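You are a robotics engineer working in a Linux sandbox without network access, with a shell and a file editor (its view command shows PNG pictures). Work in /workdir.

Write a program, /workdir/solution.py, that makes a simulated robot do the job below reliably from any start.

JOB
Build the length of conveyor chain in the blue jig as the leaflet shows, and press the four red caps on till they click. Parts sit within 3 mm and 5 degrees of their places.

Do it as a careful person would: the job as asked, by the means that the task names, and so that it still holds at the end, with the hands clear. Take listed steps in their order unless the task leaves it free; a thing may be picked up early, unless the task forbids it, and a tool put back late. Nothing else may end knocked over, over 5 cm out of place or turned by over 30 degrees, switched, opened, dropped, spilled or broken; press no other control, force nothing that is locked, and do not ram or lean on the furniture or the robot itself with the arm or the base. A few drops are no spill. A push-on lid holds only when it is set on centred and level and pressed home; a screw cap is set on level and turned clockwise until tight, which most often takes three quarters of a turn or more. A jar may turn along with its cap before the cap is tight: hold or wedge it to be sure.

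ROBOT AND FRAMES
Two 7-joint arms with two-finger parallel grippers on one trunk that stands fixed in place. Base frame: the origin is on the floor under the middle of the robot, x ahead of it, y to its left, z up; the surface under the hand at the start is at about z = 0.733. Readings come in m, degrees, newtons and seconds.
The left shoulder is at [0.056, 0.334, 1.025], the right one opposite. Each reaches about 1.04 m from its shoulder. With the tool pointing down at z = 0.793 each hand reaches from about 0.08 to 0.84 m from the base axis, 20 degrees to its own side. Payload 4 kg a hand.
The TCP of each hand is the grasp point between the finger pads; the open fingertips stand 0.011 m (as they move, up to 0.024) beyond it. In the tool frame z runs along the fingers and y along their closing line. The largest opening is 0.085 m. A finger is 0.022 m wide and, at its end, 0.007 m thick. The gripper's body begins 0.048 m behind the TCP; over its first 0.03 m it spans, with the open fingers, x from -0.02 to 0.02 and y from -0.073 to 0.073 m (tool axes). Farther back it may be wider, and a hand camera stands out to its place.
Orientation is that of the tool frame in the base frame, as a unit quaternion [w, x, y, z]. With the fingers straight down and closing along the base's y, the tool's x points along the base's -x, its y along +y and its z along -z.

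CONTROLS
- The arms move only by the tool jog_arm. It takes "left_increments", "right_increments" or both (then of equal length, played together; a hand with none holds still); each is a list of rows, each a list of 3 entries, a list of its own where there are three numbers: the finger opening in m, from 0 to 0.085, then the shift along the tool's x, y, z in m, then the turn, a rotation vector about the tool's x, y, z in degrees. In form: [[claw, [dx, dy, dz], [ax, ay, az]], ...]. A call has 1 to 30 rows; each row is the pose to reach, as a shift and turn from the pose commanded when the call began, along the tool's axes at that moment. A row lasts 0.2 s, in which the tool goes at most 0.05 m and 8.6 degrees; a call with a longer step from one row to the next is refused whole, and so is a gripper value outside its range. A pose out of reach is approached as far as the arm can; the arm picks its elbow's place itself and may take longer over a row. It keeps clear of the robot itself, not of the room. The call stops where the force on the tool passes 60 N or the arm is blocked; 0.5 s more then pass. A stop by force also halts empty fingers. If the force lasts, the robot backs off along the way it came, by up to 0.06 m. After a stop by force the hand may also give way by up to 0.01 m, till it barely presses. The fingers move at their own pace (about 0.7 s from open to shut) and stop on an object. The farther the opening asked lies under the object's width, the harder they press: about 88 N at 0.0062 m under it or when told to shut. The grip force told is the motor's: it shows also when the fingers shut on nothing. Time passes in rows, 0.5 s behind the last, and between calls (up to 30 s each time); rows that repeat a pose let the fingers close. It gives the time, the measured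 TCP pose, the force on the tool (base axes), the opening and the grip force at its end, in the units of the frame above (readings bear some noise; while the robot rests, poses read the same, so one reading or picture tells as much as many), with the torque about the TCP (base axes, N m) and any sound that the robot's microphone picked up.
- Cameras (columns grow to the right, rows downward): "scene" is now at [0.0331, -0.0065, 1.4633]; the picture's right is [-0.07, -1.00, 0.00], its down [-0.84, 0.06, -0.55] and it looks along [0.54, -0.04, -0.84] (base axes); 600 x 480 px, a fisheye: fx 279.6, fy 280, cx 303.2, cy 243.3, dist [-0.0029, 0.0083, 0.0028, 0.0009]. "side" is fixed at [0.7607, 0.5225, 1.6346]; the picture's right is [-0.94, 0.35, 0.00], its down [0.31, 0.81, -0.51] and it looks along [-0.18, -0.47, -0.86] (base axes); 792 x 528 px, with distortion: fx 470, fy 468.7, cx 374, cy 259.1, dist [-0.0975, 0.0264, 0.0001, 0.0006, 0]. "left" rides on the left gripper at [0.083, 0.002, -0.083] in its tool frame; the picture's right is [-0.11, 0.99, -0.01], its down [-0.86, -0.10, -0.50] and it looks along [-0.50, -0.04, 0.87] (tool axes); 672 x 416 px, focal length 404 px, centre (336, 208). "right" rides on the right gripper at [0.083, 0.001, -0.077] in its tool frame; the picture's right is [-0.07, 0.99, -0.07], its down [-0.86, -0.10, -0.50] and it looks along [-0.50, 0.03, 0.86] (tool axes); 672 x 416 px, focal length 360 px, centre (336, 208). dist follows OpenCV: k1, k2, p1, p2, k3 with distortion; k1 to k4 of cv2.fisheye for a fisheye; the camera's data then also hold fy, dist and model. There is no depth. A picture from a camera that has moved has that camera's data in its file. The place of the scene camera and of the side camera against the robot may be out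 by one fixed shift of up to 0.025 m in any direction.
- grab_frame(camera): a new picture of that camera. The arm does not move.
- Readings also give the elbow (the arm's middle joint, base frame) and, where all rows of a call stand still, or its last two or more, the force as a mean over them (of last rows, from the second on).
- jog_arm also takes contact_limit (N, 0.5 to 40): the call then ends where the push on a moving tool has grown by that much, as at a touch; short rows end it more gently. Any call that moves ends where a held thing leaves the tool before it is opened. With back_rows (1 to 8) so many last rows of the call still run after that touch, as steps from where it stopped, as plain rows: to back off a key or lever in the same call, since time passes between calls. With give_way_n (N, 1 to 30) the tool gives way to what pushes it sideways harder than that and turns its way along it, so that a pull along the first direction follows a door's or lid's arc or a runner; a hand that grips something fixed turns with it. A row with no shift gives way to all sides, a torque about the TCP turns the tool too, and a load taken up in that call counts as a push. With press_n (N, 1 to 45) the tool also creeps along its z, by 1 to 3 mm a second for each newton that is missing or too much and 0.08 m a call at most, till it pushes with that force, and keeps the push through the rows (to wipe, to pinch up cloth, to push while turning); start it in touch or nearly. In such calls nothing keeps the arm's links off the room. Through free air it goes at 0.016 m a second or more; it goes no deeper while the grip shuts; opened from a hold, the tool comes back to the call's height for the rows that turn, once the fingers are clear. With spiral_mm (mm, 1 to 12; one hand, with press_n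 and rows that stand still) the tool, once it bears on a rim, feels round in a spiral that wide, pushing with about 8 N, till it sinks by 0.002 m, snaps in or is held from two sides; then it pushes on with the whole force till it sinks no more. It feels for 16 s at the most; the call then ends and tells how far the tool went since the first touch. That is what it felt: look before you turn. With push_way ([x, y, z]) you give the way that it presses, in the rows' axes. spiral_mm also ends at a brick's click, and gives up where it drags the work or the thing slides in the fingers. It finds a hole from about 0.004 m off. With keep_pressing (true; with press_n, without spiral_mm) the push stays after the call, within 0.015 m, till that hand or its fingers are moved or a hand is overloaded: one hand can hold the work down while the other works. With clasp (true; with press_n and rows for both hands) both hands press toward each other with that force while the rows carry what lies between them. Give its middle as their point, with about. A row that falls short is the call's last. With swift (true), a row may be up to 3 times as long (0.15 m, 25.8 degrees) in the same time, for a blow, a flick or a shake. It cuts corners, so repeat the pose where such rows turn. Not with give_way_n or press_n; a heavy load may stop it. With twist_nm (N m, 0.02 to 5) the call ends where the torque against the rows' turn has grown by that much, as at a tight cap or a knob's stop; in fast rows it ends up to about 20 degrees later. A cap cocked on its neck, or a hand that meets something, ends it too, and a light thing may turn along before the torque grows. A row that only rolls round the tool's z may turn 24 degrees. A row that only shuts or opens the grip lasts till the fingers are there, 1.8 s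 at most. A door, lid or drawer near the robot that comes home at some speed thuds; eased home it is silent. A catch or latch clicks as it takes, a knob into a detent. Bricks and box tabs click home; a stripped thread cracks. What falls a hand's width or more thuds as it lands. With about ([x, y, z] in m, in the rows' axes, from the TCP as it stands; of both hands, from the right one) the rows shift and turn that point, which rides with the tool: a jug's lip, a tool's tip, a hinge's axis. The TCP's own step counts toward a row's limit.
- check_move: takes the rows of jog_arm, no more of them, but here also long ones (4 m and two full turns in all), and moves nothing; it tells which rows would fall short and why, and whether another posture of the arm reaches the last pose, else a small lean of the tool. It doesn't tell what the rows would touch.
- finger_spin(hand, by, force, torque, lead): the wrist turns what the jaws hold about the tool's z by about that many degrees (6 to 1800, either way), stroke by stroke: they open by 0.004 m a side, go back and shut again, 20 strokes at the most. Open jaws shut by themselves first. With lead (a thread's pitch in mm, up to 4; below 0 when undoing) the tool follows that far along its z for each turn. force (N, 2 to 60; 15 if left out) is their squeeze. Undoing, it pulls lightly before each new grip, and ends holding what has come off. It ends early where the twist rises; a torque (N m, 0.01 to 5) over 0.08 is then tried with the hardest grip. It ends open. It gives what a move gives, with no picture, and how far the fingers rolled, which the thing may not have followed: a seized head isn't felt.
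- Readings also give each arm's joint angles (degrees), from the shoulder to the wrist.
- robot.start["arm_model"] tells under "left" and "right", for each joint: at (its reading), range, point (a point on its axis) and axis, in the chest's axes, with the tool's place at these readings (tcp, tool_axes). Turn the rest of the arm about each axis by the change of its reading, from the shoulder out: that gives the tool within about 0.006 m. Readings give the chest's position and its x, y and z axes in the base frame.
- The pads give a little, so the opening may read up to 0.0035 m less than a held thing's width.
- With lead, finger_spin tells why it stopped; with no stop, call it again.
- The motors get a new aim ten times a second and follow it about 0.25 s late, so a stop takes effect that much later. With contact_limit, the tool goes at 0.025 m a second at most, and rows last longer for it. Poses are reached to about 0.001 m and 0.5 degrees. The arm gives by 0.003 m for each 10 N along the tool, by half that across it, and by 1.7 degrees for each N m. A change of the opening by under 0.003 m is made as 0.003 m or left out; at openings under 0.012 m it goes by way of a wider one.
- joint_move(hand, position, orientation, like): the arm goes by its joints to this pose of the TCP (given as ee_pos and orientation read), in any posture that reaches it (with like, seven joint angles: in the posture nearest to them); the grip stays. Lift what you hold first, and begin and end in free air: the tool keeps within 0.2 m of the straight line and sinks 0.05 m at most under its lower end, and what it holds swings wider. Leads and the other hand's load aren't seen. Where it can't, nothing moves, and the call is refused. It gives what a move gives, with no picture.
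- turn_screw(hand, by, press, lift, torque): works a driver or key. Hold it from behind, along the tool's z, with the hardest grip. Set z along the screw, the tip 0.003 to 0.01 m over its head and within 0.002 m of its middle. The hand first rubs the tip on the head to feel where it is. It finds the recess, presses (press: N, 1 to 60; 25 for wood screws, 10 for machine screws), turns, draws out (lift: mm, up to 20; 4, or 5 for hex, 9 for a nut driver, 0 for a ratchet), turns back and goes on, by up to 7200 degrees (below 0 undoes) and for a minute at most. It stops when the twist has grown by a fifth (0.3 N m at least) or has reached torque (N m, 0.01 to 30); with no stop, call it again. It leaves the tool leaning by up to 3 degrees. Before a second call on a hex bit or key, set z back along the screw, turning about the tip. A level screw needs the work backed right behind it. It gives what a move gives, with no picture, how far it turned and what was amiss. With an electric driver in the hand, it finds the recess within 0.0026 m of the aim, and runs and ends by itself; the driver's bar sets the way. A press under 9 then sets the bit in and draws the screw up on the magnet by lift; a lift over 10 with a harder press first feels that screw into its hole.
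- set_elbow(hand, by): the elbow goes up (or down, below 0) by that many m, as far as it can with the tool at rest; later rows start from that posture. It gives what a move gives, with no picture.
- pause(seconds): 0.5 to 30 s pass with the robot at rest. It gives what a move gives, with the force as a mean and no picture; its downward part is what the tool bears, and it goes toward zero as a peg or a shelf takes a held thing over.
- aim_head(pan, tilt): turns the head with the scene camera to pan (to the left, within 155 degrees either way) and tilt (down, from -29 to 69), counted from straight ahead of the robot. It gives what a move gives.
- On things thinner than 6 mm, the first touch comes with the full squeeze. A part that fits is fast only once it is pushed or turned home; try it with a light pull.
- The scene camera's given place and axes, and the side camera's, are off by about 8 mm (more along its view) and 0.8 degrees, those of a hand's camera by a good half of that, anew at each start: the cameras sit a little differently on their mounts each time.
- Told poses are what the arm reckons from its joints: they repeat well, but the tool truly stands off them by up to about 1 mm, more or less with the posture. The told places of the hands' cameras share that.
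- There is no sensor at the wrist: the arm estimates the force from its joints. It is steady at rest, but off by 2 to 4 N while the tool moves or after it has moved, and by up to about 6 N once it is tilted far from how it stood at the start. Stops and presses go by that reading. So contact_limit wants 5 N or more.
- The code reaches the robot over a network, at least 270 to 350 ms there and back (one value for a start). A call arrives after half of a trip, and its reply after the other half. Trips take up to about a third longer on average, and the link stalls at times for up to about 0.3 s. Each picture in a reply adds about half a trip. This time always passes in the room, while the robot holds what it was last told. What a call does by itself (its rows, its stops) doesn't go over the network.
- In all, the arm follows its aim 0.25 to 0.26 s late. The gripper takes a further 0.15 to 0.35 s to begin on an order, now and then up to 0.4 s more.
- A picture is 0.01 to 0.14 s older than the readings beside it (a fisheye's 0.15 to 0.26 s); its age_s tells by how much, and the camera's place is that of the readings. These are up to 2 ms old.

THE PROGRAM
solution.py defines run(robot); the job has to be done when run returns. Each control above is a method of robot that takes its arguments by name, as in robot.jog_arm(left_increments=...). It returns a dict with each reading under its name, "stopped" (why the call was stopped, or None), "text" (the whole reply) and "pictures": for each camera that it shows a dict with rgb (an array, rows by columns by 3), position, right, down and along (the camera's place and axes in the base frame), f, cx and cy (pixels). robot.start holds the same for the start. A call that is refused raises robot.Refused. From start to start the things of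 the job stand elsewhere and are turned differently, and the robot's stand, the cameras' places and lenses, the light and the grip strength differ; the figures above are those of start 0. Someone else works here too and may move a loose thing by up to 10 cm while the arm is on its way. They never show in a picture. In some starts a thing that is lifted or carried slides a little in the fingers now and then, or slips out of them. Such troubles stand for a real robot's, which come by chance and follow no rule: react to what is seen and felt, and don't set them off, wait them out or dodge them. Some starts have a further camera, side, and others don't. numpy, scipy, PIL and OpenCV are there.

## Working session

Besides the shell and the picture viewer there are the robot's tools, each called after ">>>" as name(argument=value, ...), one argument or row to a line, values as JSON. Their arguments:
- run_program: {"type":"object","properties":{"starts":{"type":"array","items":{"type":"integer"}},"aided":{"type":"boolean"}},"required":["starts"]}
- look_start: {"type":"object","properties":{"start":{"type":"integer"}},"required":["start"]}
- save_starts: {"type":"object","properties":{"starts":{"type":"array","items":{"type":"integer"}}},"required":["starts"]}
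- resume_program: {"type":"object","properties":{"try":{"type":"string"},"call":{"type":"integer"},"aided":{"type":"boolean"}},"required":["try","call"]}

Start 0 reads:
clock: 0.0
left_ee_pos: [0.4491, 0.3056, 1.0785]
left_orientation: [0.0, -0.001, 1.0, 0.0]
left_ft_force: [0.0, 0.0, 0.0]
left_ft_torque: [0.0, 0.0, 0.0]
left_finger_gap: 0.0853
left_grasp_force: 0.0
left_joint angles: [-46.4, 28.5, -79.1, 86.6, 28.0, 87.8, 147.6]
left_elbow: [0.1869, 0.4788, 1.3971]
right_ee_pos: [0.5102, -0.185, 1.0367]
right_orientation: [0.0, 0.0, 1.0, 0.0]
right_ft_force: [0.0, 0.0, 0.0]
right_ft_torque: [0.0, 0.0, 0.0]
right_finger_gap: 0.0853
right_grasp_force: 0.2
right_joint angles: [-7.5, 28.6, -41.6, 77.8, 18.8, 80.4, 146.3]
right_elbow: [0.2551, -0.3629, 1.396]
chest position: [-0.0001, 0.0001, 1.0248]
chest axes: [[1.0, 0.0005, 0.0], [-0.0005, 1.0, 0.0], [0.0, 0.0, 1.0]]
head pan, tilt: [-4.2, 56.9]
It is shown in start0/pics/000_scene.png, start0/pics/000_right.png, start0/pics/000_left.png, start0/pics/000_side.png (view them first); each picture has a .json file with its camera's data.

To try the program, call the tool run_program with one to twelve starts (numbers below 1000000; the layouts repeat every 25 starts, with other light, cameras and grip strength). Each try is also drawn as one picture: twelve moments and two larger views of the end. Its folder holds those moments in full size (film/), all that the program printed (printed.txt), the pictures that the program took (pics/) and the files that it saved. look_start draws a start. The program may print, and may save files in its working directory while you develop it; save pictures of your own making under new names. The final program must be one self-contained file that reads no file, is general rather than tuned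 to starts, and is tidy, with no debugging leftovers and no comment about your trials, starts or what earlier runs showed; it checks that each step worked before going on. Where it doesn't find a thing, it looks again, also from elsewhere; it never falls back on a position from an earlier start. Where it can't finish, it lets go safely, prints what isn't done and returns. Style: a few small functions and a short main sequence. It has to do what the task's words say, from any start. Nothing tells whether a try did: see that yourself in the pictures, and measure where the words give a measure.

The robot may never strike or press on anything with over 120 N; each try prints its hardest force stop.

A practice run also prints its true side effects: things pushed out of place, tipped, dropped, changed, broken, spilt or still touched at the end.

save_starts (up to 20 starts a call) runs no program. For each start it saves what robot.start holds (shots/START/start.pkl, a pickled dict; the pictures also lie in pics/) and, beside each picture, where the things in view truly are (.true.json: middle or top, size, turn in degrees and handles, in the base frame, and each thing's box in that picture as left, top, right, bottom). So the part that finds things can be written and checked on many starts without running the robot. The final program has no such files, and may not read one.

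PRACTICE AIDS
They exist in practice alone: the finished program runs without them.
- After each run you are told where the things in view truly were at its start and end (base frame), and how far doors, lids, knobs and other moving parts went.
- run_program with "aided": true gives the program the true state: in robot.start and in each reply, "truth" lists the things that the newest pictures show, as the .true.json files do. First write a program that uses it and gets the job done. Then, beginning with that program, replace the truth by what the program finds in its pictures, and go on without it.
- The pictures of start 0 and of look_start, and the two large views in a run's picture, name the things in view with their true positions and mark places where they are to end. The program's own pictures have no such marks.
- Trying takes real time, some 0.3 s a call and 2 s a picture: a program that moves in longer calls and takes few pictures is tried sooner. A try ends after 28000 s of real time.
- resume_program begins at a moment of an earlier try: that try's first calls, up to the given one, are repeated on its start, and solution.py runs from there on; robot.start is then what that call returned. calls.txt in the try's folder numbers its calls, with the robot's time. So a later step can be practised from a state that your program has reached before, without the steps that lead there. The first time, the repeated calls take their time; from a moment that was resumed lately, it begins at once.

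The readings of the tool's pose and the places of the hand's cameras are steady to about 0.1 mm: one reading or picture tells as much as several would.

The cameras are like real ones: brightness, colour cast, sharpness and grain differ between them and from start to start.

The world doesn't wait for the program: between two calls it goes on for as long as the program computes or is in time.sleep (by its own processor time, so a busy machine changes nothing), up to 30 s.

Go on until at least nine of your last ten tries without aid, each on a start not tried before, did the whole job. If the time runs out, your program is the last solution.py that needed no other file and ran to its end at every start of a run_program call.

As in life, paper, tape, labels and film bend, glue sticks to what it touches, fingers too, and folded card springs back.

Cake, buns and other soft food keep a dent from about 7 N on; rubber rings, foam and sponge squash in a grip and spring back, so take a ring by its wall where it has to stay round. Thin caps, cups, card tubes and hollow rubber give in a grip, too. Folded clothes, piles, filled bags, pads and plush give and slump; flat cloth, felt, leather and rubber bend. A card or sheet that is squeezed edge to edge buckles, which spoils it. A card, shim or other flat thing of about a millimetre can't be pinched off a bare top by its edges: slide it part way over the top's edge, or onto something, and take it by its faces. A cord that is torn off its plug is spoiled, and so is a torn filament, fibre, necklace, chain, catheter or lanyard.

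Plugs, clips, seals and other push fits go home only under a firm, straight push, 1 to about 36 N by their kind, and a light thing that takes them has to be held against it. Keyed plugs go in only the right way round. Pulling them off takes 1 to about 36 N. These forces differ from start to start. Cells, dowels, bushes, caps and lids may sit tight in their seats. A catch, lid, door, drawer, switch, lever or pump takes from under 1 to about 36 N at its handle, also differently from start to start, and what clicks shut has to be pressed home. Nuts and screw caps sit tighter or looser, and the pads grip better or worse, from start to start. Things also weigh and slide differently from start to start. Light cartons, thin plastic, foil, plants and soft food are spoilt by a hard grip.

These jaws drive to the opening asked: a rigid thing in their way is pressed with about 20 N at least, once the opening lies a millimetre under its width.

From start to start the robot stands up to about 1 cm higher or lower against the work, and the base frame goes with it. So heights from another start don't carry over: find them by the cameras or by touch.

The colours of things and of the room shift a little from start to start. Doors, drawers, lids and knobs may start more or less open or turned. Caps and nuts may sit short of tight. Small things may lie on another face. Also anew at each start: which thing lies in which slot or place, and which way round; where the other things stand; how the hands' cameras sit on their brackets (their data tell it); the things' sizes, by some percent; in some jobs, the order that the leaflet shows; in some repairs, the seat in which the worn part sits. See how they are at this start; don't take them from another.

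```bash
cd /workdir; ls -laR . | head -50; for f in start0/pics/*.json; do echo $f; cat $f; echo; done; nproc; python3 -V
```

```text
.:
total 16
drwxr-xr-x  4 agent agent 4096 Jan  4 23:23 .
drwxr-xr-x 22 root  root  4096 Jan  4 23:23 ..
drwxr-xr-x  2 agent agent 4096 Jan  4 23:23 pics
drwxr-xr-x  3 agent agent 4096 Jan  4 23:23 start0

./pics:
total 8
drwxr-xr-x 2 agent agent 4096 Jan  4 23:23 .
drwxr-xr-x 4 agent agent 4096 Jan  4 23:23 ..

./start0:
total 12
drwxr-xr-x 3 agent agent 4096 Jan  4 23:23 .
drwxr-xr-x 4 agent agent 4096 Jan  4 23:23 ..
drwxr-xr-x 2 agent agent 4096 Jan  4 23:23 pics

./start0/pics:
total 1616
drwxr-xr-x 2 agent agent   4096 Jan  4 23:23 .
drwxr-xr-x 3 agent agent   4096 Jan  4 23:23 ..
-rw-r--r-- 1 agent agent    199 Jan  1  1970 000_left.json
-rw-r--r-- 1 agent agent 323577 Jan  1  1970 000_left.png
-rw-r--r-- 1 agent agent    198 Jan  1  1970 000_right.json
-rw-r--r-- 1 agent agent 356881 Jan  1  1970 000_right.png
-rw-r--r-- 1 agent agent    276 Jan  1  1970 000_scene.json
-rw-r--r-- 1 agent agent 369634 Jan  1  1970 000_scene.png
-rw-r--r-- 1 agent agent    273 Jan  1  1970 000_side.json
-rw-r--r-- 1 agent agent 573388 Jan  1  1970 000_side.png
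start0/pics/000_left.json
{"position": [0.3669, 0.3078, 1.1614], "right": [0.1045, 0.9944, 0.0137], "down": [0.8603, -0.0973, 0.5005], "along": [0.4989, -0.0406, -0.8657], "f": 404.1, "cx": 336.0, "cy": 208.0, "age_s": 0.051}
start0/pics/000_right.json
{"position": [0.4269, -0.1843, 1.1135], "right": [0.0728, 0.9947, 0.0726], "down": [0.8602, -0.0996, 0.5002], "along": [0.5047, 0.026, -0.8629], "f": 360.3, "cx": 336.0, "cy": 208.0, "age_s": 0.043}
start0/pics/000_scene.json
{"position": [0.0331, -0.0065, 1.4633], "right": [-0.0726, -0.9974, 0.0], "down": [-0.8357, 0.0609, -0.5458], "along": [0.5443, -0.0396, -0.8379], "f": 279.6, "cx": 303.2, "cy": 243.3, "fy": 280.0, "dist": [-0.0029, 0.0083, 0.0028, 0.0009], "model": "fisheye", "age_s": 0.221}
start0/pics/000_side.json
{"position": [0.7607, 0.5225, 1.6346], "right": [-0.935, 0.3547, 0.0], "down": [0.306, 0.8065, -0.5059], "along": [-0.1794, -0.473, -0.8626], "f": 470.0, "cx": 374.0, "cy": 259.1, "fy": 468.7, "dist": [-0.0975, 0.0264, 0.0001, 0.0006, 0], "model": "radial", "age_s": 0.032}
2
Python 3.13.15
```

View /workdir/start0/pics/000_scene.png

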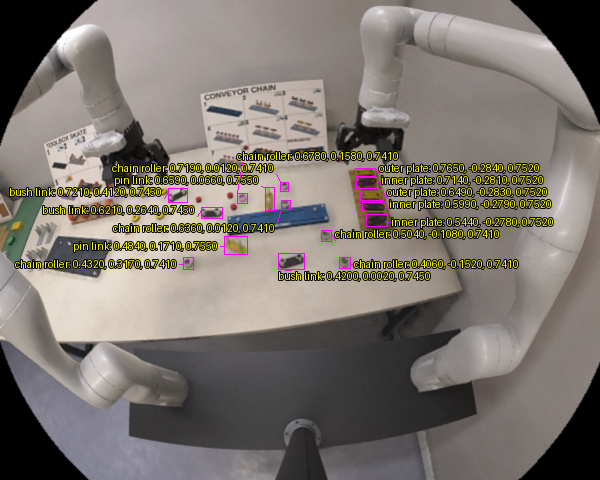

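View /workdir/start0/pics/000_right.png

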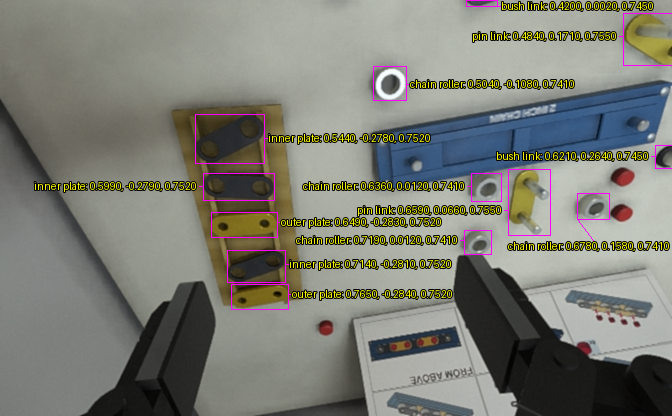

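View /workdir/start0/pics/000_left.png

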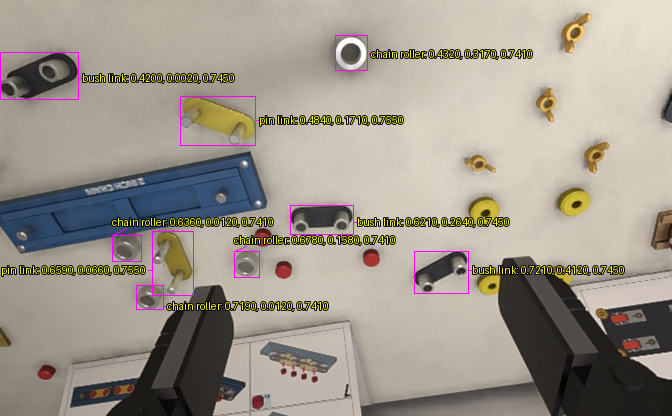

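View /workdir/start0/pics/000_side.png

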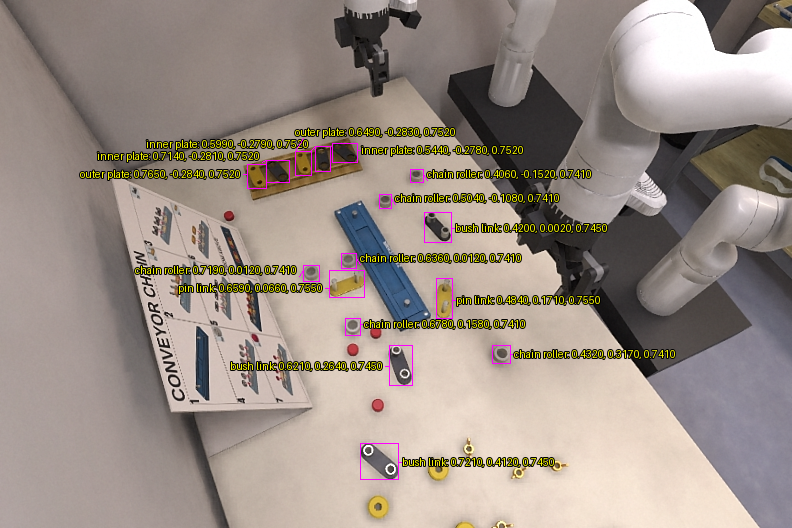

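>>> save_starts(
  starts=[0,1,2,3,4,5,6,7,8,9,10,11],
)

```text
shots/0: start.pkl, pics/000_scene.true.json, pics/000_right.true.json, pics/000_left.true.json, pics/000_side.true.json
shots/1: start.pkl, pics/000_scene.true.json, pics/000_right.true.json, pics/000_left.true.json, pics/000_side.true.json
shots/2: start.pkl, pics/000_scene.true.json, pics/000_right.true.json, pics/000_left.true.json, pics/000_side.true.json
shots/3: start.pkl, pics/000_scene.true.json, pics/000_right.true.json, pics/000_left.true.json, pics/000_side.true.json
shots/4: start.pkl, pics/000_scene.true.json, pics/000_right.true.json, pics/000_left.true.json, pics/000_side.true.json
shots/5: start.pkl, pics/000_scene.true.json, pics/000_right.true.json, pics/000_left.true.json, pics/000_side.true.json
shots/6: start.pkl, pics/000_scene.true.json, pics/000_right.true.json, pics/000_left.true.json, pics/000_side.true.json
shots/7: start.pkl, pics/000_scene.true.json, pics/000_right.true.json, pics/000_left.true.json, pics/000_side.true.json
shots/8: start.pkl, pics/000_scene.true.json, pics/000_right.true.json, pics/000_left.true.json, pics/000_side.true.json
shots/9: start.pkl, pics/000_scene.true.json, pics/000_right.true.json, pics/000_left.true.json, pics/000_side.true.json
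shots/10: start.pkl, pics/000_scene.true.json, pics/000_right.true.json, pics/000_left.true.json, pics/000_side.true.json
shots/11: start.pkl, pics/000_scene.true.json, pics/000_right.true.json, pics/000_left.true.json, pics/000_side.true.json
```

```bash
cd /workdir; ls shots/0/pics; cat shots/0/pics/000_scene.true.json; echo; cat shots/0/pics/000_side.true.json; python3 -c "
import pickle
d=pickle.load(open('shots/0/start.pkl','rb'))
for k,v in d.items():
    if k!='pictures': print(k,repr(v))
for k,v in d['pictures'].items(): print(k,{a:(b if a!='rgb' else b.shape) for a,b in v.items()})
"; pip list 2>/dev/null; free -g
```

```text
000_left.json
000_left.png
000_left.true.json
000_right.json
000_right.png
000_right.true.json
000_scene.json
000_scene.png
000_scene.true.json
000_side.json
000_side.png
000_side.true.json
{"time_s": 0.0, "things": [{"name": "pin link", "centre": [0.659, 0.066, 0.755], "size": [0.077, 0.029, 0.044], "yaw": -178.0, "tilt": 0, "foot_top_z": [0.733, 0.777], "box": [265, 187, 274, 210]}, {"name": "pin link", "centre": [0.484, 0.171, 0.755], "size": [0.077, 0.029, 0.044], "yaw": -118.0, "tilt": 0, "foot_top_z": [0.733, 0.777], "box": [224, 236, 247, 254]}, {"name": "bush link", "centre": [0.42, 0.002, 0.745], "size": [0.077, 0.029, 0.025], "yaw": -77.0, "tilt": 0, "foot_top_z": [0.733, 0.758], "box": [278, 253, 304, 269]}, {"name": "bush link", "centre": [0.621, 0.264, 0.745], "size": [0.077, 0.029, 0.025], "yaw": 86.0, "tilt": 0, "foot_top_z": [0.733, 0.758], "box": [201, 207, 222, 218]}, {"name": "bush link", "centre": [0.721, 0.412, 0.745], "size": [0.077, 0.029, 0.025], "yaw": 120.0, "tilt": 0, "foot_top_z": [0.733, 0.758], "box": [168, 188, 187, 202]}, {"name": "chain roller", "centre": [0.432, 0.317, 0.741], "size": [0.031, 0.031, 0.015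], "yaw": 61.0, "tilt": 0, "foot_top_z": [0.733, 0.748], "box": [183, 257, 193, 269]}, {"name": "chain roller", "centre": [0.719, 0.012, 0.741], "size": [0.031, 0.031, 0.015], "yaw": 110.0, "tilt": 0, "foot_top_z": [0.733, 0.748], "box": [280, 182, 288, 191]}, {"name": "chain roller", "centre": [0.636, 0.012, 0.741], "size": [0.031, 0.031, 0.015], "yaw": 17.0, "tilt": 0, "foot_top_z": [0.733, 0.748], "box": [281, 200, 290, 209]}, {"name": "chain roller", "centre": [0.504, -0.108, 0.741], "size": [0.031, 0.031, 0.015], "yaw": 62.0, "tilt": 0, "foot_top_z": [0.733, 0.748], "box": [321, 230, 331, 241]}, {"name": "chain roller", "centre": [0.678, 0.158, 0.741], "size": [0.031, 0.031, 0.015], "yaw": -160.0, "tilt": 0, "foot_top_z": [0.733, 0.748], "box": [237, 193, 247, 203]}, {"name": "chain roller", "centre": [0.406, -0.152, 0.741], "size": [0.031, 0.031, 0.015], "yaw": 20.0, "tilt": 0, "foot_top_z": [0.733, 0.748], "box": [339, 257, 350, 268]}, {"name": "inner plate", "centre": [0.544, -0.278, 0.752], "size": [0.077, 0.029, 0.005], "yaw": -68.0, "tilt": 0, "foot_top_z": [0.749, 0.754], "box": [366, 214, 387, 226]}, {"name": "inner plate", "centre": [0.599, -0.279, 0.752], "size": [0.077, 0.029, 0.005], "yaw": 81.0, "tilt": 0, "foot_top_z": [0.749, 0.754], "box": [362, 202, 385, 211]}, {"name": "inner plate", "centre": [0.714, -0.281, 0.752], "size": [0.077, 0.029, 0.005], "yaw": 107.0, "tilt": 0, "foot_top_z": [0.749, 0.754], "box": [356, 177, 377, 188]}, {"name": "outer plate", "centre": [0.649, -0.283, 0.752], "size": [0.077, 0.029, 0.005], "yaw": -92.0, "tilt": 0, "foot_top_z": [0.749, 0.754], "box": [360, 191, 383, 200]}, {"name": "outer plate", "centre": [0.765, -0.284, 0.752], "size": [0.077, 0.029, 0.005], "yaw": -84.0, "tilt": 0, "foot_top_z": [0.749, 0.754], "box":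 [355, 168, 375, 176]}]}
{"time_s": 0.0, "things": [{"name": "pin link", "centre": [0.659, 0.066, 0.755], "size": [0.077, 0.029, 0.044], "yaw": -178.0, "tilt": 0, "foot_top_z": [0.733, 0.777], "box": [329, 270, 364, 297]}, {"name": "pin link", "centre": [0.484, 0.171, 0.755], "size": [0.077, 0.029, 0.044], "yaw": -118.0, "tilt": 0, "foot_top_z": [0.733, 0.777], "box": [436, 278, 452, 318]}, {"name": "bush link", "centre": [0.42, 0.002, 0.745], "size": [0.077, 0.029, 0.025], "yaw": -77.0, "tilt": 0, "foot_top_z": [0.733, 0.758], "box": [424, 212, 451, 242]}, {"name": "bush link", "centre": [0.621, 0.264, 0.745], "size": [0.077, 0.029, 0.025], "yaw": 86.0, "tilt": 0, "foot_top_z": [0.733, 0.758], "box": [389, 345, 412, 385]}, {"name": "bush link", "centre": [0.721, 0.412, 0.745], "size": [0.077, 0.029, 0.025], "yaw": 120.0, "tilt": 0, "foot_top_z": [0.733, 0.758], "box": [360, 443, 398, 479]}, {"name": "chain roller", "centre": [0.432, 0.317, 0.741], "size": [0.031, 0.031, 0.015], "yaw": 61.0, "tilt": 0, "foot_top_z": [0.733, 0.748], "box": [492, 345, 510, 363]}, {"name": "chain roller", "centre": [0.719, 0.012, 0.741], "size": [0.031, 0.031, 0.015], "yaw": 110.0, "tilt": 0, "foot_top_z": [0.733, 0.748], "box": [303, 265, 319, 281]}, {"name": "chain roller", "centre": [0.636, 0.012, 0.741], "size": [0.031, 0.031, 0.015], "yaw": 17.0, "tilt": 0, "foot_top_z": [0.733, 0.748], "box": [341, 253, 356, 268]}, {"name": "chain roller", "centre": [0.504, -0.108, 0.741], "size": [0.031, 0.031, 0.015], "yaw": 62.0, "tilt": 0, "foot_top_z": [0.733, 0.748], "box": [379, 194, 391, 208]}, {"name": "chain roller", "centre": [0.678, 0.158, 0.741], "size": [0.031, 0.031, 0.015], "yaw": -160.0, "tilt": 0, "foot_top_z": [0.733, 0.748], "box": [345, 318, 360, 335]}, {"name": "chain roller", "centre":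 [0.406, -0.152, 0.741], "size": [0.031, 0.031, 0.015], "yaw": 20.0, "tilt": 0, "foot_top_z": [0.733, 0.748], "box": [410, 169, 423, 182]}, {"name": "inner plate", "centre": [0.544, -0.278, 0.752], "size": [0.077, 0.029, 0.005], "yaw": -68.0, "tilt": 0, "foot_top_z": [0.749, 0.754], "box": [332, 143, 357, 162]}, {"name": "inner plate", "centre": [0.599, -0.279, 0.752], "size": [0.077, 0.029, 0.005], "yaw": 81.0, "tilt": 0, "foot_top_z": [0.749, 0.754], "box": [315, 146, 330, 171]}, {"name": "inner plate", "centre": [0.714, -0.281, 0.752], "size": [0.077, 0.029, 0.005], "yaw": 107.0, "tilt": 0, "foot_top_z": [0.749, 0.754], "box": [266, 160, 289, 182]}, {"name": "outer plate", "centre": [0.649, -0.283, 0.752], "size": [0.077, 0.029, 0.005], "yaw": -92.0, "tilt": 0, "foot_top_z": [0.749, 0.754], "box": [295, 151, 311, 175]}, {"name": "outer plate", "centre": [0.765, -0.284, 0.752], "size": [0.077, 0.029, 0.005], "yaw": -84.0, "tilt": 0, "foot_top_z": [0.749, 0.754], "box": [247, 164, 266, 188]}]}stopped None
text 'clock: 0.0\nleft_ee_pos: [0.4491, 0.3056, 1.0785]\nleft_orientation: [0.0, -0.001, 1.0, 0.0]\nleft_ft_force: [0.0, 0.0, 0.0]\nleft_ft_torque: [0.0, 0.0, 0.0]\nleft_finger_gap: 0.0853\nleft_grasp_force: 0.0\nleft_joint angles: [-46.4, 28.5, -79.1, 86.6, 28.0, 87.8, 147.6]\nleft_elbow: [0.1869, 0.4788, 1.3971]\nright_ee_pos: [0.5102, -0.185, 1.0367]\nright_orientation: [0.0, 0.0, 1.0, 0.0]\nright_ft_force: [0.0, 0.0, 0.0]\nright_ft_torque: [0.0, 0.0, 0.0]\nright_finger_gap: 0.0853\nright_grasp_force: 0.2\nright_joint angles: [-7.5, 28.6, -41.6, 77.8, 18.8, 80.4, 146.3]\nright_elbow: [0.2551, -0.3629, 1.396]\nchest position: [-0.0001, 0.0001, 1.0248]\nchest axes: [[1.0, 0.0005, 0.0], [-0.0005, 1.0, 0.0], [0.0, 0.0, 1.0]]\nhead pan, tilt: [-4.2, 56.9]'
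clock 0.0
left_ee_pos [0.4491, 0.3056, 1.0785]
left_orientation [0.0, -0.001, 1.0, 0.0]
left_ft_force [0.0, 0.0, 0.0]
left_ft_torque [0.0, 0.0, 0.0]
left_finger_gap 0.0853
left_grasp_force 0.0
left_joint angles [-46.4, 28.5, -79.1, 86.6, 28.0, 87.8, 147.6]
left_elbow [0.1869, 0.4788, 1.3971]
right_ee_pos [0.5102, -0.185, 1.0367]
right_orientation [0.0, 0.0, 1.0, 0.0]
right_ft_force [0.0, 0.0, 0.0]
right_ft_torque [0.0, 0.0, 0.0]
right_finger_gap 0.0853
right_grasp_force 0.2
right_joint angles [-7.5, 28.6, -41.6, 77.8, 18.8, 80.4, 146.3]
right_elbow [0.2551, -0.3629, 1.396]
chest position [-0.0001, 0.0001, 1.0248]
chest axes [[1.0, 0.0005, 0.0], [-0.0005, 1.0, 0.0], [0.0, 0.0, 1.0]]
head pan, tilt [-4.2, 56.9]
arm_model {'left': {'at': [-46.38, 28.53, -79.06, 86.64, 28.02, 87.77, 147.56], 'range': [[-175.0, 175.0], [-126.0, 126.0], [-175.0, 175.0], [2.0, 145.0], [-175.0, 175.0], [-117.0, 117.0], [-175.0, 175.0]], 'point': [[0.06, 0.33, -0.1284], [0.0561, 0.3337, 0.0], [0.1208, 0.4108, 0.1848], [0.1872, 0.4788, 0.3726], [0.3602, 0.3624, 0.3675], [0.4494, 0.3055, 0.3634], [0.4494, 0.3054, 0.1959]], 'axis': [[0.0, 0.0, -1.0], [-0.7239, 0.6899, 0.0], [0.3296, 0.3458, 0.8785], [0.4577, 0.7553, -0.469], [0.8436, -0.5355, -0.039], [0.5359, 0.8443, 0.0004], [0.0001, 0.0005, -1.0]], 'slides': [False, False, False, False, False, False, False], 'tcp': [0.4494, 0.3055, 0.0539], 'tool_axes': [[-1.0, -0.0005, -0.0001], [-0.0005, 1.0, 0.0005], [0.0001, 0.0005, -1.0]]}, 'right': {'at': [-7.5, 28.62, -41.62, 77.84, 18.81, 80.43, 146.34], 'range': [[-175.0, 175.0], [-126.0, 126.0], [-175.0, 175.0], [2.0, 145.0], [-175.0, 175.0], [-117.0, 117.0], [-175.0, 175.0]], 'point': [[0.06, -0.33, -0.1284], [0.0593, -0.3353, 0.0], [0.1584, -0.3548, 0.1847], [0.2552, -0.3627, 0.3714], [0.4233, -0.2436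, 0.339], [0.5101, -0.1855, 0.3215], [0.5101, -0.1852, 0.154]], 'axis': [[0.0, 0.0, 1.0], [0.1305, 0.9914, 0.0], [-0.4749, 0.0625, -0.8778], [-0.4805, 0.8173, 0.3182], [-0.8208, -0.5468, 0.1651], [-0.5544, 0.8323, 0.0002], [-0.0008, -0.0008, 1.0]], 'slides': [False, False, False, False, False, False, False], 'tcp': [0.5103, -0.1851, 0.012], 'tool_axes': [[-1.0, -0.0002, -0.0008], [-0.0002, 1.0, 0.0008], [0.0008, 0.0008, -1.0]]}}
scene {'position': array([ 0.0331, -0.0065,  1.4633]), 'right': array([-0.0726, -0.9974,  0.    ]), 'down': array([-0.8357,  0.0609, -0.5458]), 'along': array([ 0.5443, -0.0396, -0.8379]), 'f': 279.6, 'cx': 303.2, 'cy': 243.3, 'fy': 280.0, 'dist': array([-0.0029,  0.0083,  0.0028,  0.0009]), 'model': 'fisheye', 'age_s': 0.221, 'rgb': (480, 600, 3)}
right {'position': array([ 0.4269, -0.1843,  1.1135]), 'right': array([0.0728, 0.9947, 0.0726]), 'down': array([ 0.8602, -0.0996,  0.5002]), 'along': array([ 0.5047,  0.026 , -0.8629]), 'f': 360.3, 'cx': 336.0, 'cy': 208.0, 'age_s': 0.043, 'rgb': (416, 672, 3)}
left {'position': array([0.3669, 0.3078, 1.1614]), 'right': array([0.1045, 0.9944, 0.0137]), 'down': array([ 0.8603, -0.0973,  0.5005]), 'along': array([ 0.4989, -0.0406, -0.8657]), 'f': 404.1, 'cx': 336.0, 'cy': 208.0, 'age_s': 0.051, 'rgb': (416, 672, 3)}
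side {'position': array([0.7607, 0.5225, 1.6346]), 'right': array([-0.935 ,  0.3547,  0.    ]), 'down': array([ 0.306 ,  0.8065, -0.5059]), 'along': array([-0.1794, -0.473 , -0.8626]), 'f': 470.0, 'cx': 374.0, 'cy': 259.1, 'fy': 468.7, 'dist': array([-0.0975,  0.0264,  0.0001,  0.0006,  0.    ]), 'model': 'radial', 'age_s': 0.032, 'rgb': (528, 792, 3)}
               total        used        free      shared  buff/cache   available
Mem:               3           0           3           0           0           3
Swap:              0           0           0
```

>>> save_starts(
  starts=[12,13,14,15,16,17,18,19,20,21,22,23,24],
)

```text
shots/12: start.pkl, pics/000_scene.true.json, pics/000_right.true.json, pics/000_left.true.json, pics/000_side.true.json
shots/13: start.pkl, pics/000_scene.true.json, pics/000_right.true.json, pics/000_left.true.json, pics/000_side.true.json
shots/14: start.pkl, pics/000_scene.true.json, pics/000_right.true.json, pics/000_left.true.json, pics/000_side.true.json
shots/15: start.pkl, pics/000_scene.true.json, pics/000_right.true.json, pics/000_left.true.json, pics/000_side.true.json
shots/16: start.pkl, pics/000_scene.true.json, pics/000_right.true.json, pics/000_left.true.json, pics/000_side.true.json
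shots/17: start.pkl, pics/000_scene.true.json, pics/000_right.true.json, pics/000_left.true.json, pics/000_side.true.json
shots/18: start.pkl, pics/000_scene.true.json, pics/000_right.true.json, pics/000_left.true.json, pics/000_side.true.json
shots/19: start.pkl, pics/000_scene.true.json, pics/000_right.true.json, pics/000_left.true.json, pics/000_side.true.json
shots/20: start.pkl, pics/000_scene.true.json, pics/000_right.true.json, pics/000_left.true.json, pics/000_side.true.json
shots/21: start.pkl, pics/000_scene.true.json, pics/000_right.true.json, pics/000_left.true.json, pics/000_side.true.json
shots/22: start.pkl, pics/000_scene.true.json, pics/000_right.true.json, pics/000_left.true.json, pics/000_side.true.json
shots/23: start.pkl, pics/000_scene.true.json, pics/000_right.true.json, pics/000_left.true.json, pics/000_side.true.json
shots/24: start.pkl, pics/000_scene.true.json, pics/000_right.true.json, pics/000_left.true.json, pics/000_side.true.json
```

>>> look_start(
  start=1,
)

```text
clock: 0.0
left_ee_pos: [0.4998, 0.2136, 1.0017]
left_orientation: [0.001, 0.0, 1.0, 0.0]
left_ft_force: [0.0, 0.0, 0.0]
left_ft_torque: [0.0, 0.0, 0.0]
left_finger_gap: 0.0853
left_grasp_force: 0.2
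left_joint angles: [-16.0, 29.8, -48.8, 86.0, 22.9, 74.5, 144.8]
left_elbow: [0.255, 0.3938, 1.3919]
right_ee_pos: [0.422, -0.1829, 1.079]
right_orientation: [0.001, 0.001, 1.0, 0.0]
right_ft_force: [0.0, 0.0, 0.0]
right_ft_torque: [0.0, 0.0, 0.0]
right_finger_gap: 0.0853
right_grasp_force: 0.0
right_joint angles: [-19.9, 19.0, -58.0, 86.8, 16.2, 83.0, 141.4]
right_elbow: [0.1811, -0.3831, 1.424]
chest position: [0.0001, -0.0, 1.025]
chest axes: [[1.0, 0.0001, 0.0], [-0.0001, 1.0, 0.0], [0.0, 0.0, 1.0]]
head pan, tilt: [4.1, 42.8]
pictures: runs/003_start1/pics/000_scene.png, runs/003_start1/pics/000_right.png, runs/003_start1/pics/000_left.png, runs/003_start1/pics/000_side.png
```

```bash
cd /workdir; python3 -c "
import cv2,numpy,scipy;print(cv2.__version__,numpy.__version__,scipy.__version__)
import importlib
for m in ['torch','sklearn','matplotlib','mujoco','numba','skimage']:
    try: importlib.import_module(m);print(m,'ok')
    except Exception as e: print(m,'no')
"; which gcc g++ cc; mkdir -p v; python3 -c "
import cv2,numpy as np
for k in range(3):
  ims=[]
  for s in range(k*9,min(25,k*9+9)):
    im=cv2.imread(f'shots/{s}/pics/000_scene.png'); im=cv2.resize(im,(600,480)); cv2.putText(im,str(s),(5,30),0,1,(0,255,255),2); ims.append(im)
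  while len(ims)<9: ims.append(ims[0]*0)
  cv2.imwrite(f'v/scenes{k}.png',np.vstack([np.hstack(ims[i*3:i*3+3]) for i in range(3)]))
"
```

```text
4.12.0 2.3.5 1.16.1
torch no
sklearn no
matplotlib no
mujoco ok
numba no
skimage nowhich: no gcc in (/usr/local/sbin:/usr/local/bin:/usr/sbin:/usr/bin:/sbin:/bin)
which: no g++ in (/usr/local/sbin:/usr/local/bin:/usr/sbin:/usr/bin:/sbin:/bin)
which: no cc in (/usr/local/sbin:/usr/local/bin:/usr/sbin:/usr/bin:/sbin:/bin)
```

View /workdir/v/scenes0.png

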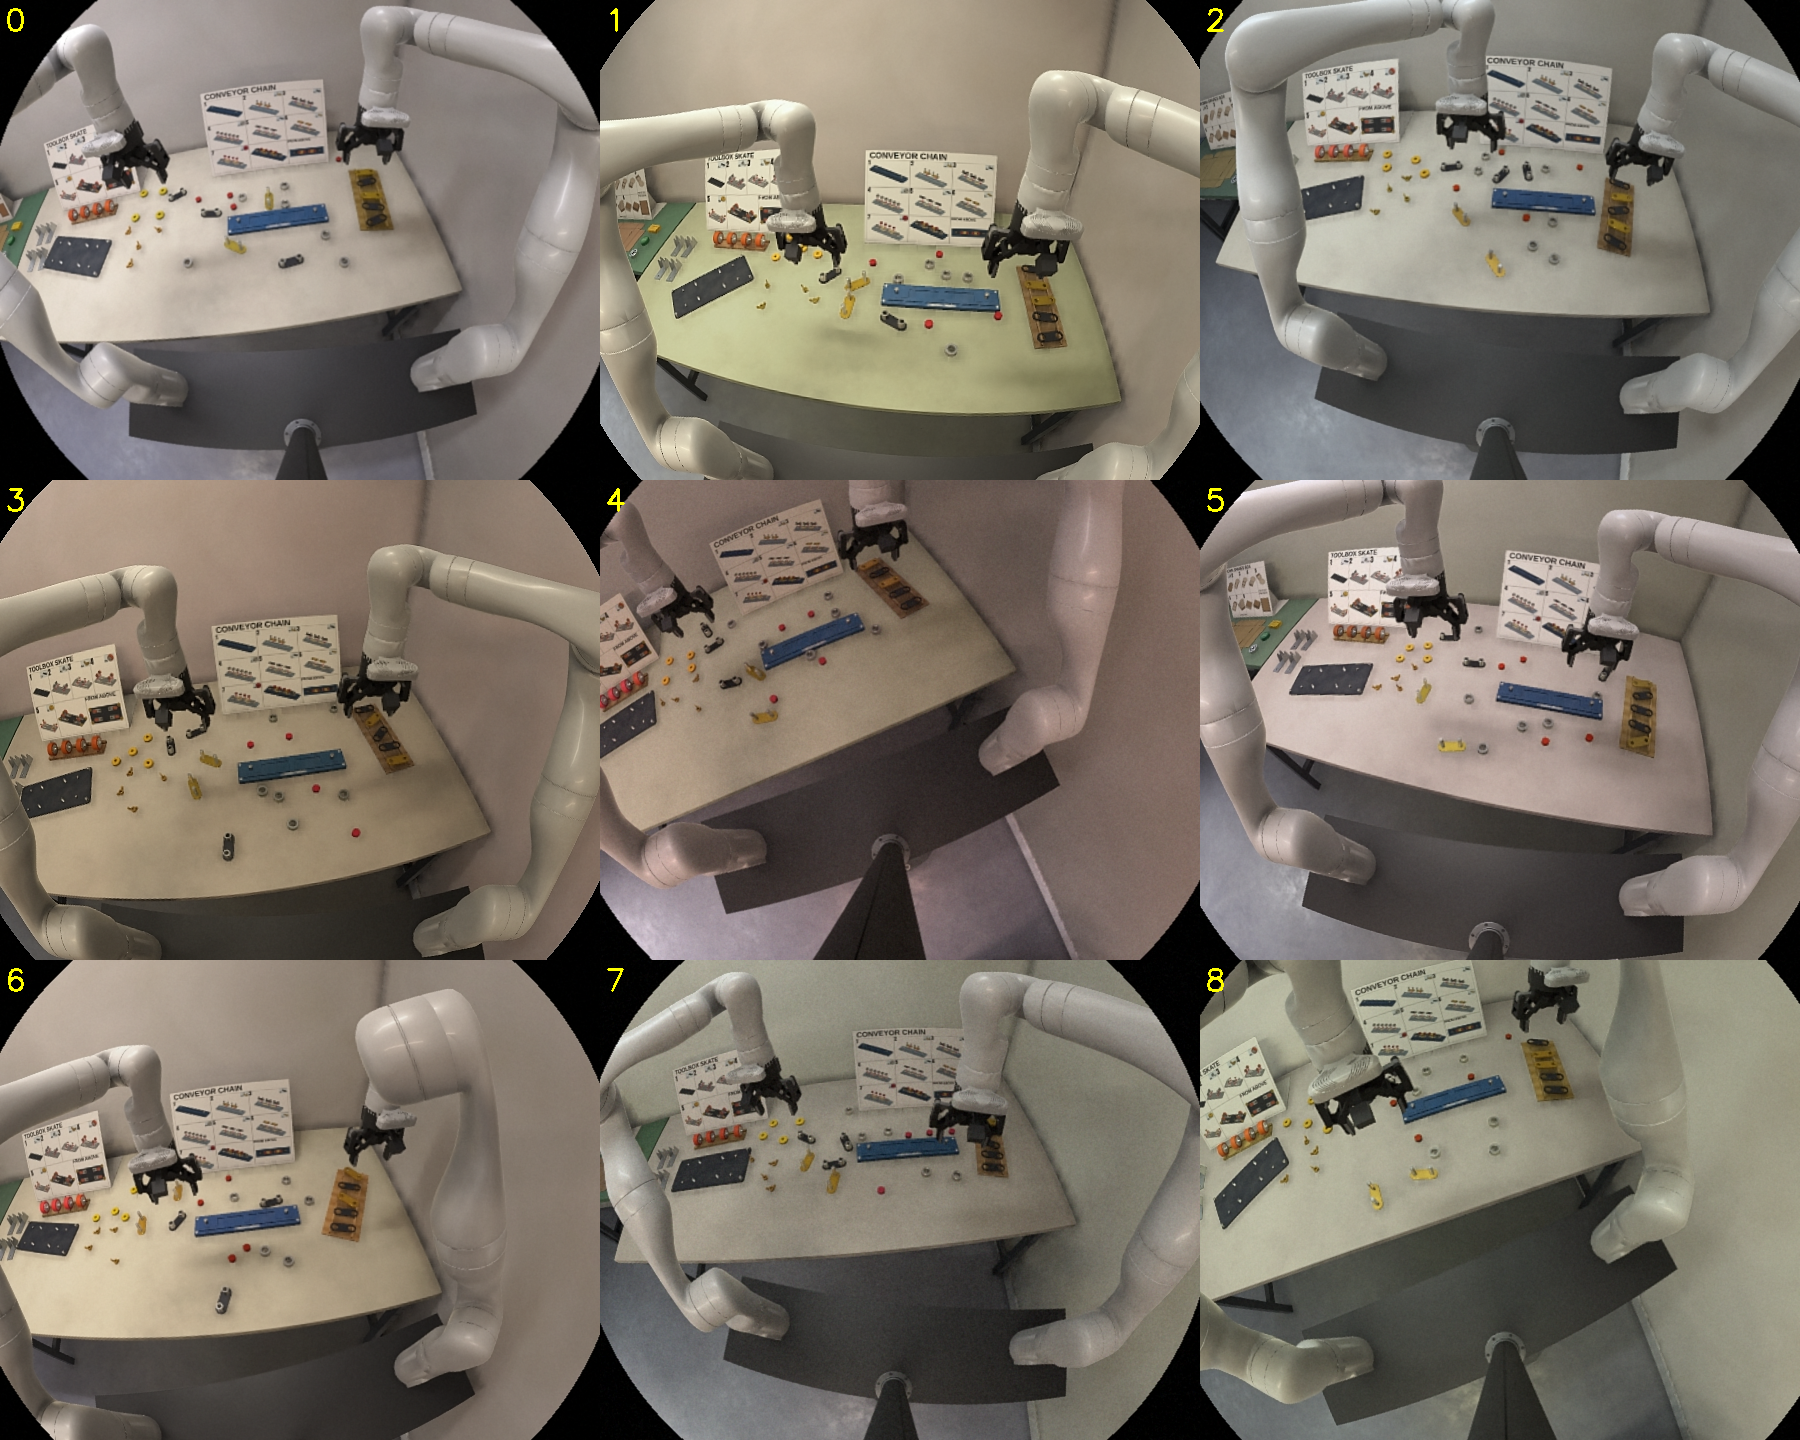

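View /workdir/runs/003_start1/pics/000_side.png

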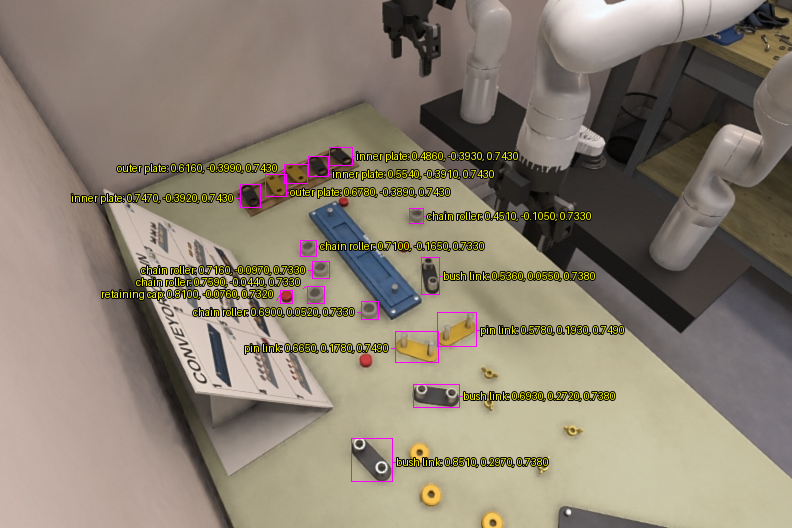

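```bash
cd /workdir; cat > truth.py <<'E'
import json,glob
def truth(s):
    out={}
    for f in glob.glob(f'/workdir/shots/{s}/pics/*.true.json'):
        for t in json.load(open(f))['things']:
            out[(t['name'],tuple(t.get('centre',t.get('top',[0]))))]=t
    return list(out.values())
E
python3 -c "
from truth import *
import numpy as np,collections,os
al=collections.defaultdict(list)
for s in range(25):
    T=truth(s)
    c=collections.Counter(t['name'] for t in T)
    print(s,dict(c),os.path.exists(f'shots/{s}/pics/000_side.png'),{t['name'][:5]:t['size'] for t in T}, min(t['foot_top_z'][0] for t in T), set(t['tilt'] for t in T))
    for t in T: al[t['name']].append(t['centre'])
for k,v in al.items():
    v=np.array(v);print(k,v.min(0),v.max(0))
"
```

```text
0 {'pin link': 2, 'bush link': 3, 'chain roller': 6, 'inner plate': 3, 'outer plate': 2} True {'pin l': [0.077, 0.029, 0.044], 'bush ': [0.077, 0.029, 0.025], 'chain': [0.031, 0.031, 0.015], 'inner': [0.077, 0.029, 0.005], 'outer': [0.077, 0.029, 0.005]} 0.733 {0}
1 {'pin link': 2, 'bush link': 3, 'chain roller': 5, 'inner plate': 3, 'outer plate': 2, 'retaining cap': 1} True {'pin l': [0.084, 0.031, 0.047], 'bush ': [0.084, 0.031, 0.027], 'chain': [0.033, 0.033, 0.017], 'inner': [0.084, 0.031, 0.005], 'outer': [0.084, 0.031, 0.005], 'retai': [0.024, 0.024, 0.015]} 0.725 {0}
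2 {'pin link': 2, 'bush link': 3, 'chain roller': 6, 'inner plate': 3, 'outer plate': 2} True {'pin l': [0.076, 0.028, 0.043], 'bush ': [0.076, 0.028, 0.024], 'chain': [0.03, 0.03, 0.015], 'inner': [0.076, 0.028, 0.005], 'outer': [0.076, 0.028, 0.005]} 0.731 {0}
3 {'pin link': 2, 'bush link': 3, 'chain roller': 6, 'inner plate': 3, 'outer plate': 2} True {'pin l': [0.075, 0.028, 0.042], 'bush ': [0.075, 0.028, 0.024], 'chain': [0.03, 0.03, 0.015], 'inner': [0.075, 0.028, 0.005], 'outer': [0.075, 0.028, 0.005]} 0.731 {0}
4 {'pin link': 2, 'bush link': 3, 'chain roller': 6, 'inner plate': 3, 'outer plate': 2} True {'pin l': [0.079, 0.029, 0.044], 'bush ': [0.079, 0.029, 0.025], 'chain': [0.031, 0.031, 0.016], 'inner': [0.079, 0.029, 0.005], 'outer': [0.079, 0.029, 0.005]} 0.722 {0}
5 {'pin link': 2, 'bush link': 3, 'chain roller': 6, 'inner plate': 3, 'outer plate': 2} True {'pin l': [0.078, 0.029, 0.044], 'bush ': [0.078, 0.029, 0.025], 'chain': [0.031, 0.031, 0.015], 'inner': [0.078, 0.029, 0.005], 'outer': [0.078, 0.029, 0.005]} 0.723 {0}
6 {'pin link': 2, 'bush link': 3, 'chain roller': 6, 'inner plate': 3, 'outer plate': 2} True {'pin l': [0.079, 0.029, 0.044], 'bush ': [0.079, 0.029, 0.025], 'chain': [0.031, 0.031, 0.016], 'inner': [0.079, 0.029, 0.005], 'outer': [0.079, 0.029, 0.005]} 0.722 {0}
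7 {'pin link': 2, 'bush link': 3, 'chain roller': 6, 'inner plate': 3, 'outer plate': 2} True {'pin l': [0.082, 0.03, 0.046], 'bush ': [0.082, 0.03, 0.026], 'chain': [0.032, 0.032, 0.016], 'inner': [0.082, 0.03, 0.005], 'outer': [0.082, 0.03, 0.005]} 0.738 {0}
8 {'pin link': 2, 'bush link': 3, 'chain roller': 6, 'inner plate': 3, 'outer plate': 2} True {'pin l': [0.075, 0.028, 0.042], 'bush ': [0.075, 0.028, 0.024], 'chain': [0.03, 0.03, 0.015], 'inner': [0.075, 0.028, 0.005], 'outer': [0.075, 0.028, 0.005]} 0.731 {0}
9 {'pin link': 2, 'bush link': 3, 'chain roller': 6, 'inner plate': 3, 'outer plate': 2} True {'pin l': [0.087, 0.032, 0.049], 'bush ': [0.087, 0.032, 0.028], 'chain': [0.034, 0.034, 0.017], 'inner': [0.087, 0.032, 0.005], 'outer': [0.087, 0.032, 0.005]} 0.73 {0}
10 {'pin link': 2, 'bush link': 3, 'chain roller': 6, 'inner plate': 3, 'outer plate': 2} True {'pin l': [0.083, 0.031, 0.047], 'bush ': [0.083, 0.031, 0.026], 'chain': [0.033, 0.033, 0.016], 'inner': [0.083, 0.031, 0.005], 'outer': [0.083, 0.031, 0.005]} 0.729 {0}
11 {'pin link': 2, 'bush link': 3, 'chain roller': 6, 'inner plate': 3, 'outer plate': 2} True {'pin l': [0.081, 0.03, 0.045], 'bush ': [0.081, 0.03, 0.026], 'chain': [0.032, 0.032, 0.016], 'inner': [0.081, 0.03, 0.005], 'outer': [0.081, 0.03, 0.005]} 0.731 {0}
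12 {'pin link': 2, 'bush link': 3, 'chain roller': 6, 'inner plate': 3, 'outer plate': 2} True {'pin l': [0.079, 0.029, 0.045], 'bush ': [0.079, 0.029, 0.025], 'chain': [0.031, 0.031, 0.016], 'inner': [0.079, 0.029, 0.005], 'outer': [0.079, 0.029, 0.005]} 0.734 {0}
13 {'pin link': 2, 'bush link': 3, 'chain roller': 6, 'inner plate': 3, 'outer plate': 2} True {'pin l': [0.084, 0.031, 0.047], 'bush ': [0.084, 0.031, 0.027], 'chain': [0.033, 0.033, 0.017], 'inner': [0.084, 0.031, 0.005], 'outer': [0.084, 0.031, 0.005]} 0.737 {0}
14 {'pin link': 2, 'bush link': 3, 'chain roller': 6, 'inner plate': 3, 'outer plate': 2} True {'pin l': [0.077, 0.029, 0.044], 'bush ': [0.077, 0.029, 0.025], 'chain': [0.031, 0.031, 0.015], 'inner': [0.077, 0.029, 0.005], 'outer': [0.077, 0.029, 0.005]} 0.727 {0}
15 {'pin link': 2, 'bush link': 3, 'chain roller': 6, 'inner plate': 3, 'outer plate': 2} True {'pin l': [0.084, 0.031, 0.047], 'bush ': [0.084, 0.031, 0.027], 'chain': [0.033, 0.033, 0.017], 'inner': [0.084, 0.031, 0.005], 'outer': [0.084, 0.031, 0.005]} 0.735 {0}
16 {'pin link': 2, 'bush link': 3, 'chain roller': 6, 'inner plate': 3, 'outer plate': 2} True {'pin l': [0.08, 0.03, 0.045], 'bush ': [0.08, 0.03, 0.025], 'chain': [0.032, 0.032, 0.016], 'inner': [0.08, 0.03, 0.005], 'outer': [0.08, 0.03, 0.005]} 0.736 {0}
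17 {'pin link': 2, 'bush link': 3, 'chain roller': 6, 'inner plate': 3, 'outer plate': 2} True {'pin l': [0.077, 0.029, 0.043], 'bush ': [0.077, 0.029, 0.025], 'chain': [0.031, 0.031, 0.015], 'inner': [0.077, 0.029, 0.005], 'outer': [0.077, 0.029, 0.005]} 0.736 {0}
18 {'pin link': 2, 'bush link': 3, 'chain roller': 6, 'inner plate': 3, 'outer plate': 2} True {'pin l': [0.075, 0.028, 0.042], 'bush ': [0.075, 0.028, 0.024], 'chain': [0.03, 0.03, 0.015], 'inner': [0.075, 0.028, 0.005], 'outer': [0.075, 0.028, 0.005]} 0.735 {0}
19 {'pin link': 2, 'bush link': 3, 'chain roller': 6, 'inner plate': 3, 'outer plate': 2} True {'pin l': [0.081, 0.03, 0.046], 'bush ': [0.081, 0.03, 0.026], 'chain': [0.032, 0.032, 0.016], 'inner': [0.081, 0.03, 0.005], 'outer': [0.081, 0.03, 0.005]} 0.727 {0}
20 {'pin link': 2, 'bush link': 3, 'chain roller': 6, 'inner plate': 3, 'outer plate': 2} True {'pin l': [0.08, 0.03, 0.045], 'bush ': [0.08, 0.03, 0.025], 'chain': [0.032, 0.032, 0.016], 'inner': [0.08, 0.03, 0.005], 'outer': [0.08, 0.03, 0.005]} 0.736 {0}
21 {'pin link': 2, 'bush link': 3, 'chain roller': 6, 'inner plate': 3, 'outer plate': 2} True {'pin l': [0.085, 0.031, 0.048], 'bush ': [0.085, 0.031, 0.027], 'chain': [0.033, 0.033, 0.017], 'inner': [0.085, 0.031, 0.005], 'outer': [0.085, 0.031, 0.005]} 0.727 {0}
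22 {'pin link': 2, 'bush link': 3, 'chain roller': 6, 'inner plate': 3, 'outer plate': 2} True {'pin l': [0.084, 0.031, 0.047], 'bush ': [0.084, 0.031, 0.027], 'chain': [0.033, 0.033, 0.017], 'inner': [0.084, 0.031, 0.005], 'outer': [0.084, 0.031, 0.005]} 0.731 {0}
23 {'pin link': 2, 'bush link': 3, 'chain roller': 6, 'inner plate': 3, 'outer plate': 2} True {'pin l': [0.075, 0.028, 0.042], 'bush ': [0.075, 0.028, 0.024], 'chain': [0.03, 0.03, 0.015], 'inner': [0.075, 0.028, 0.005], 'outer': [0.075, 0.028, 0.005]} 0.73 {0}
24 {'pin link': 2, 'bush link': 3, 'chain roller': 6, 'inner plate': 3, 'outer plate': 2} True {'pin l': [0.08, 0.03, 0.045], 'bush ': [0.08, 0.03, 0.025], 'chain': [0.032, 0.032, 0.016], 'inner': [0.08, 0.03, 0.005], 'outer': [0.08, 0.03, 0.005]} 0.739 {0}
pin link [ 0.362 -0.152  0.744] [0.901 0.412 0.762]
bush link [ 0.343 -0.288  0.734] [0.952 0.412 0.752]
chain roller [ 0.314 -0.502  0.729] [0.908 0.426 0.747]
inner plate [ 0.439 -0.496  0.739] [ 0.845 -0.158  0.756]
outer plate [ 0.414 -0.48   0.739] [ 0.838 -0.181  0.756]
retaining cap [ 0.81  -0.076  0.732] [ 0.81  -0.076  0.732]
```

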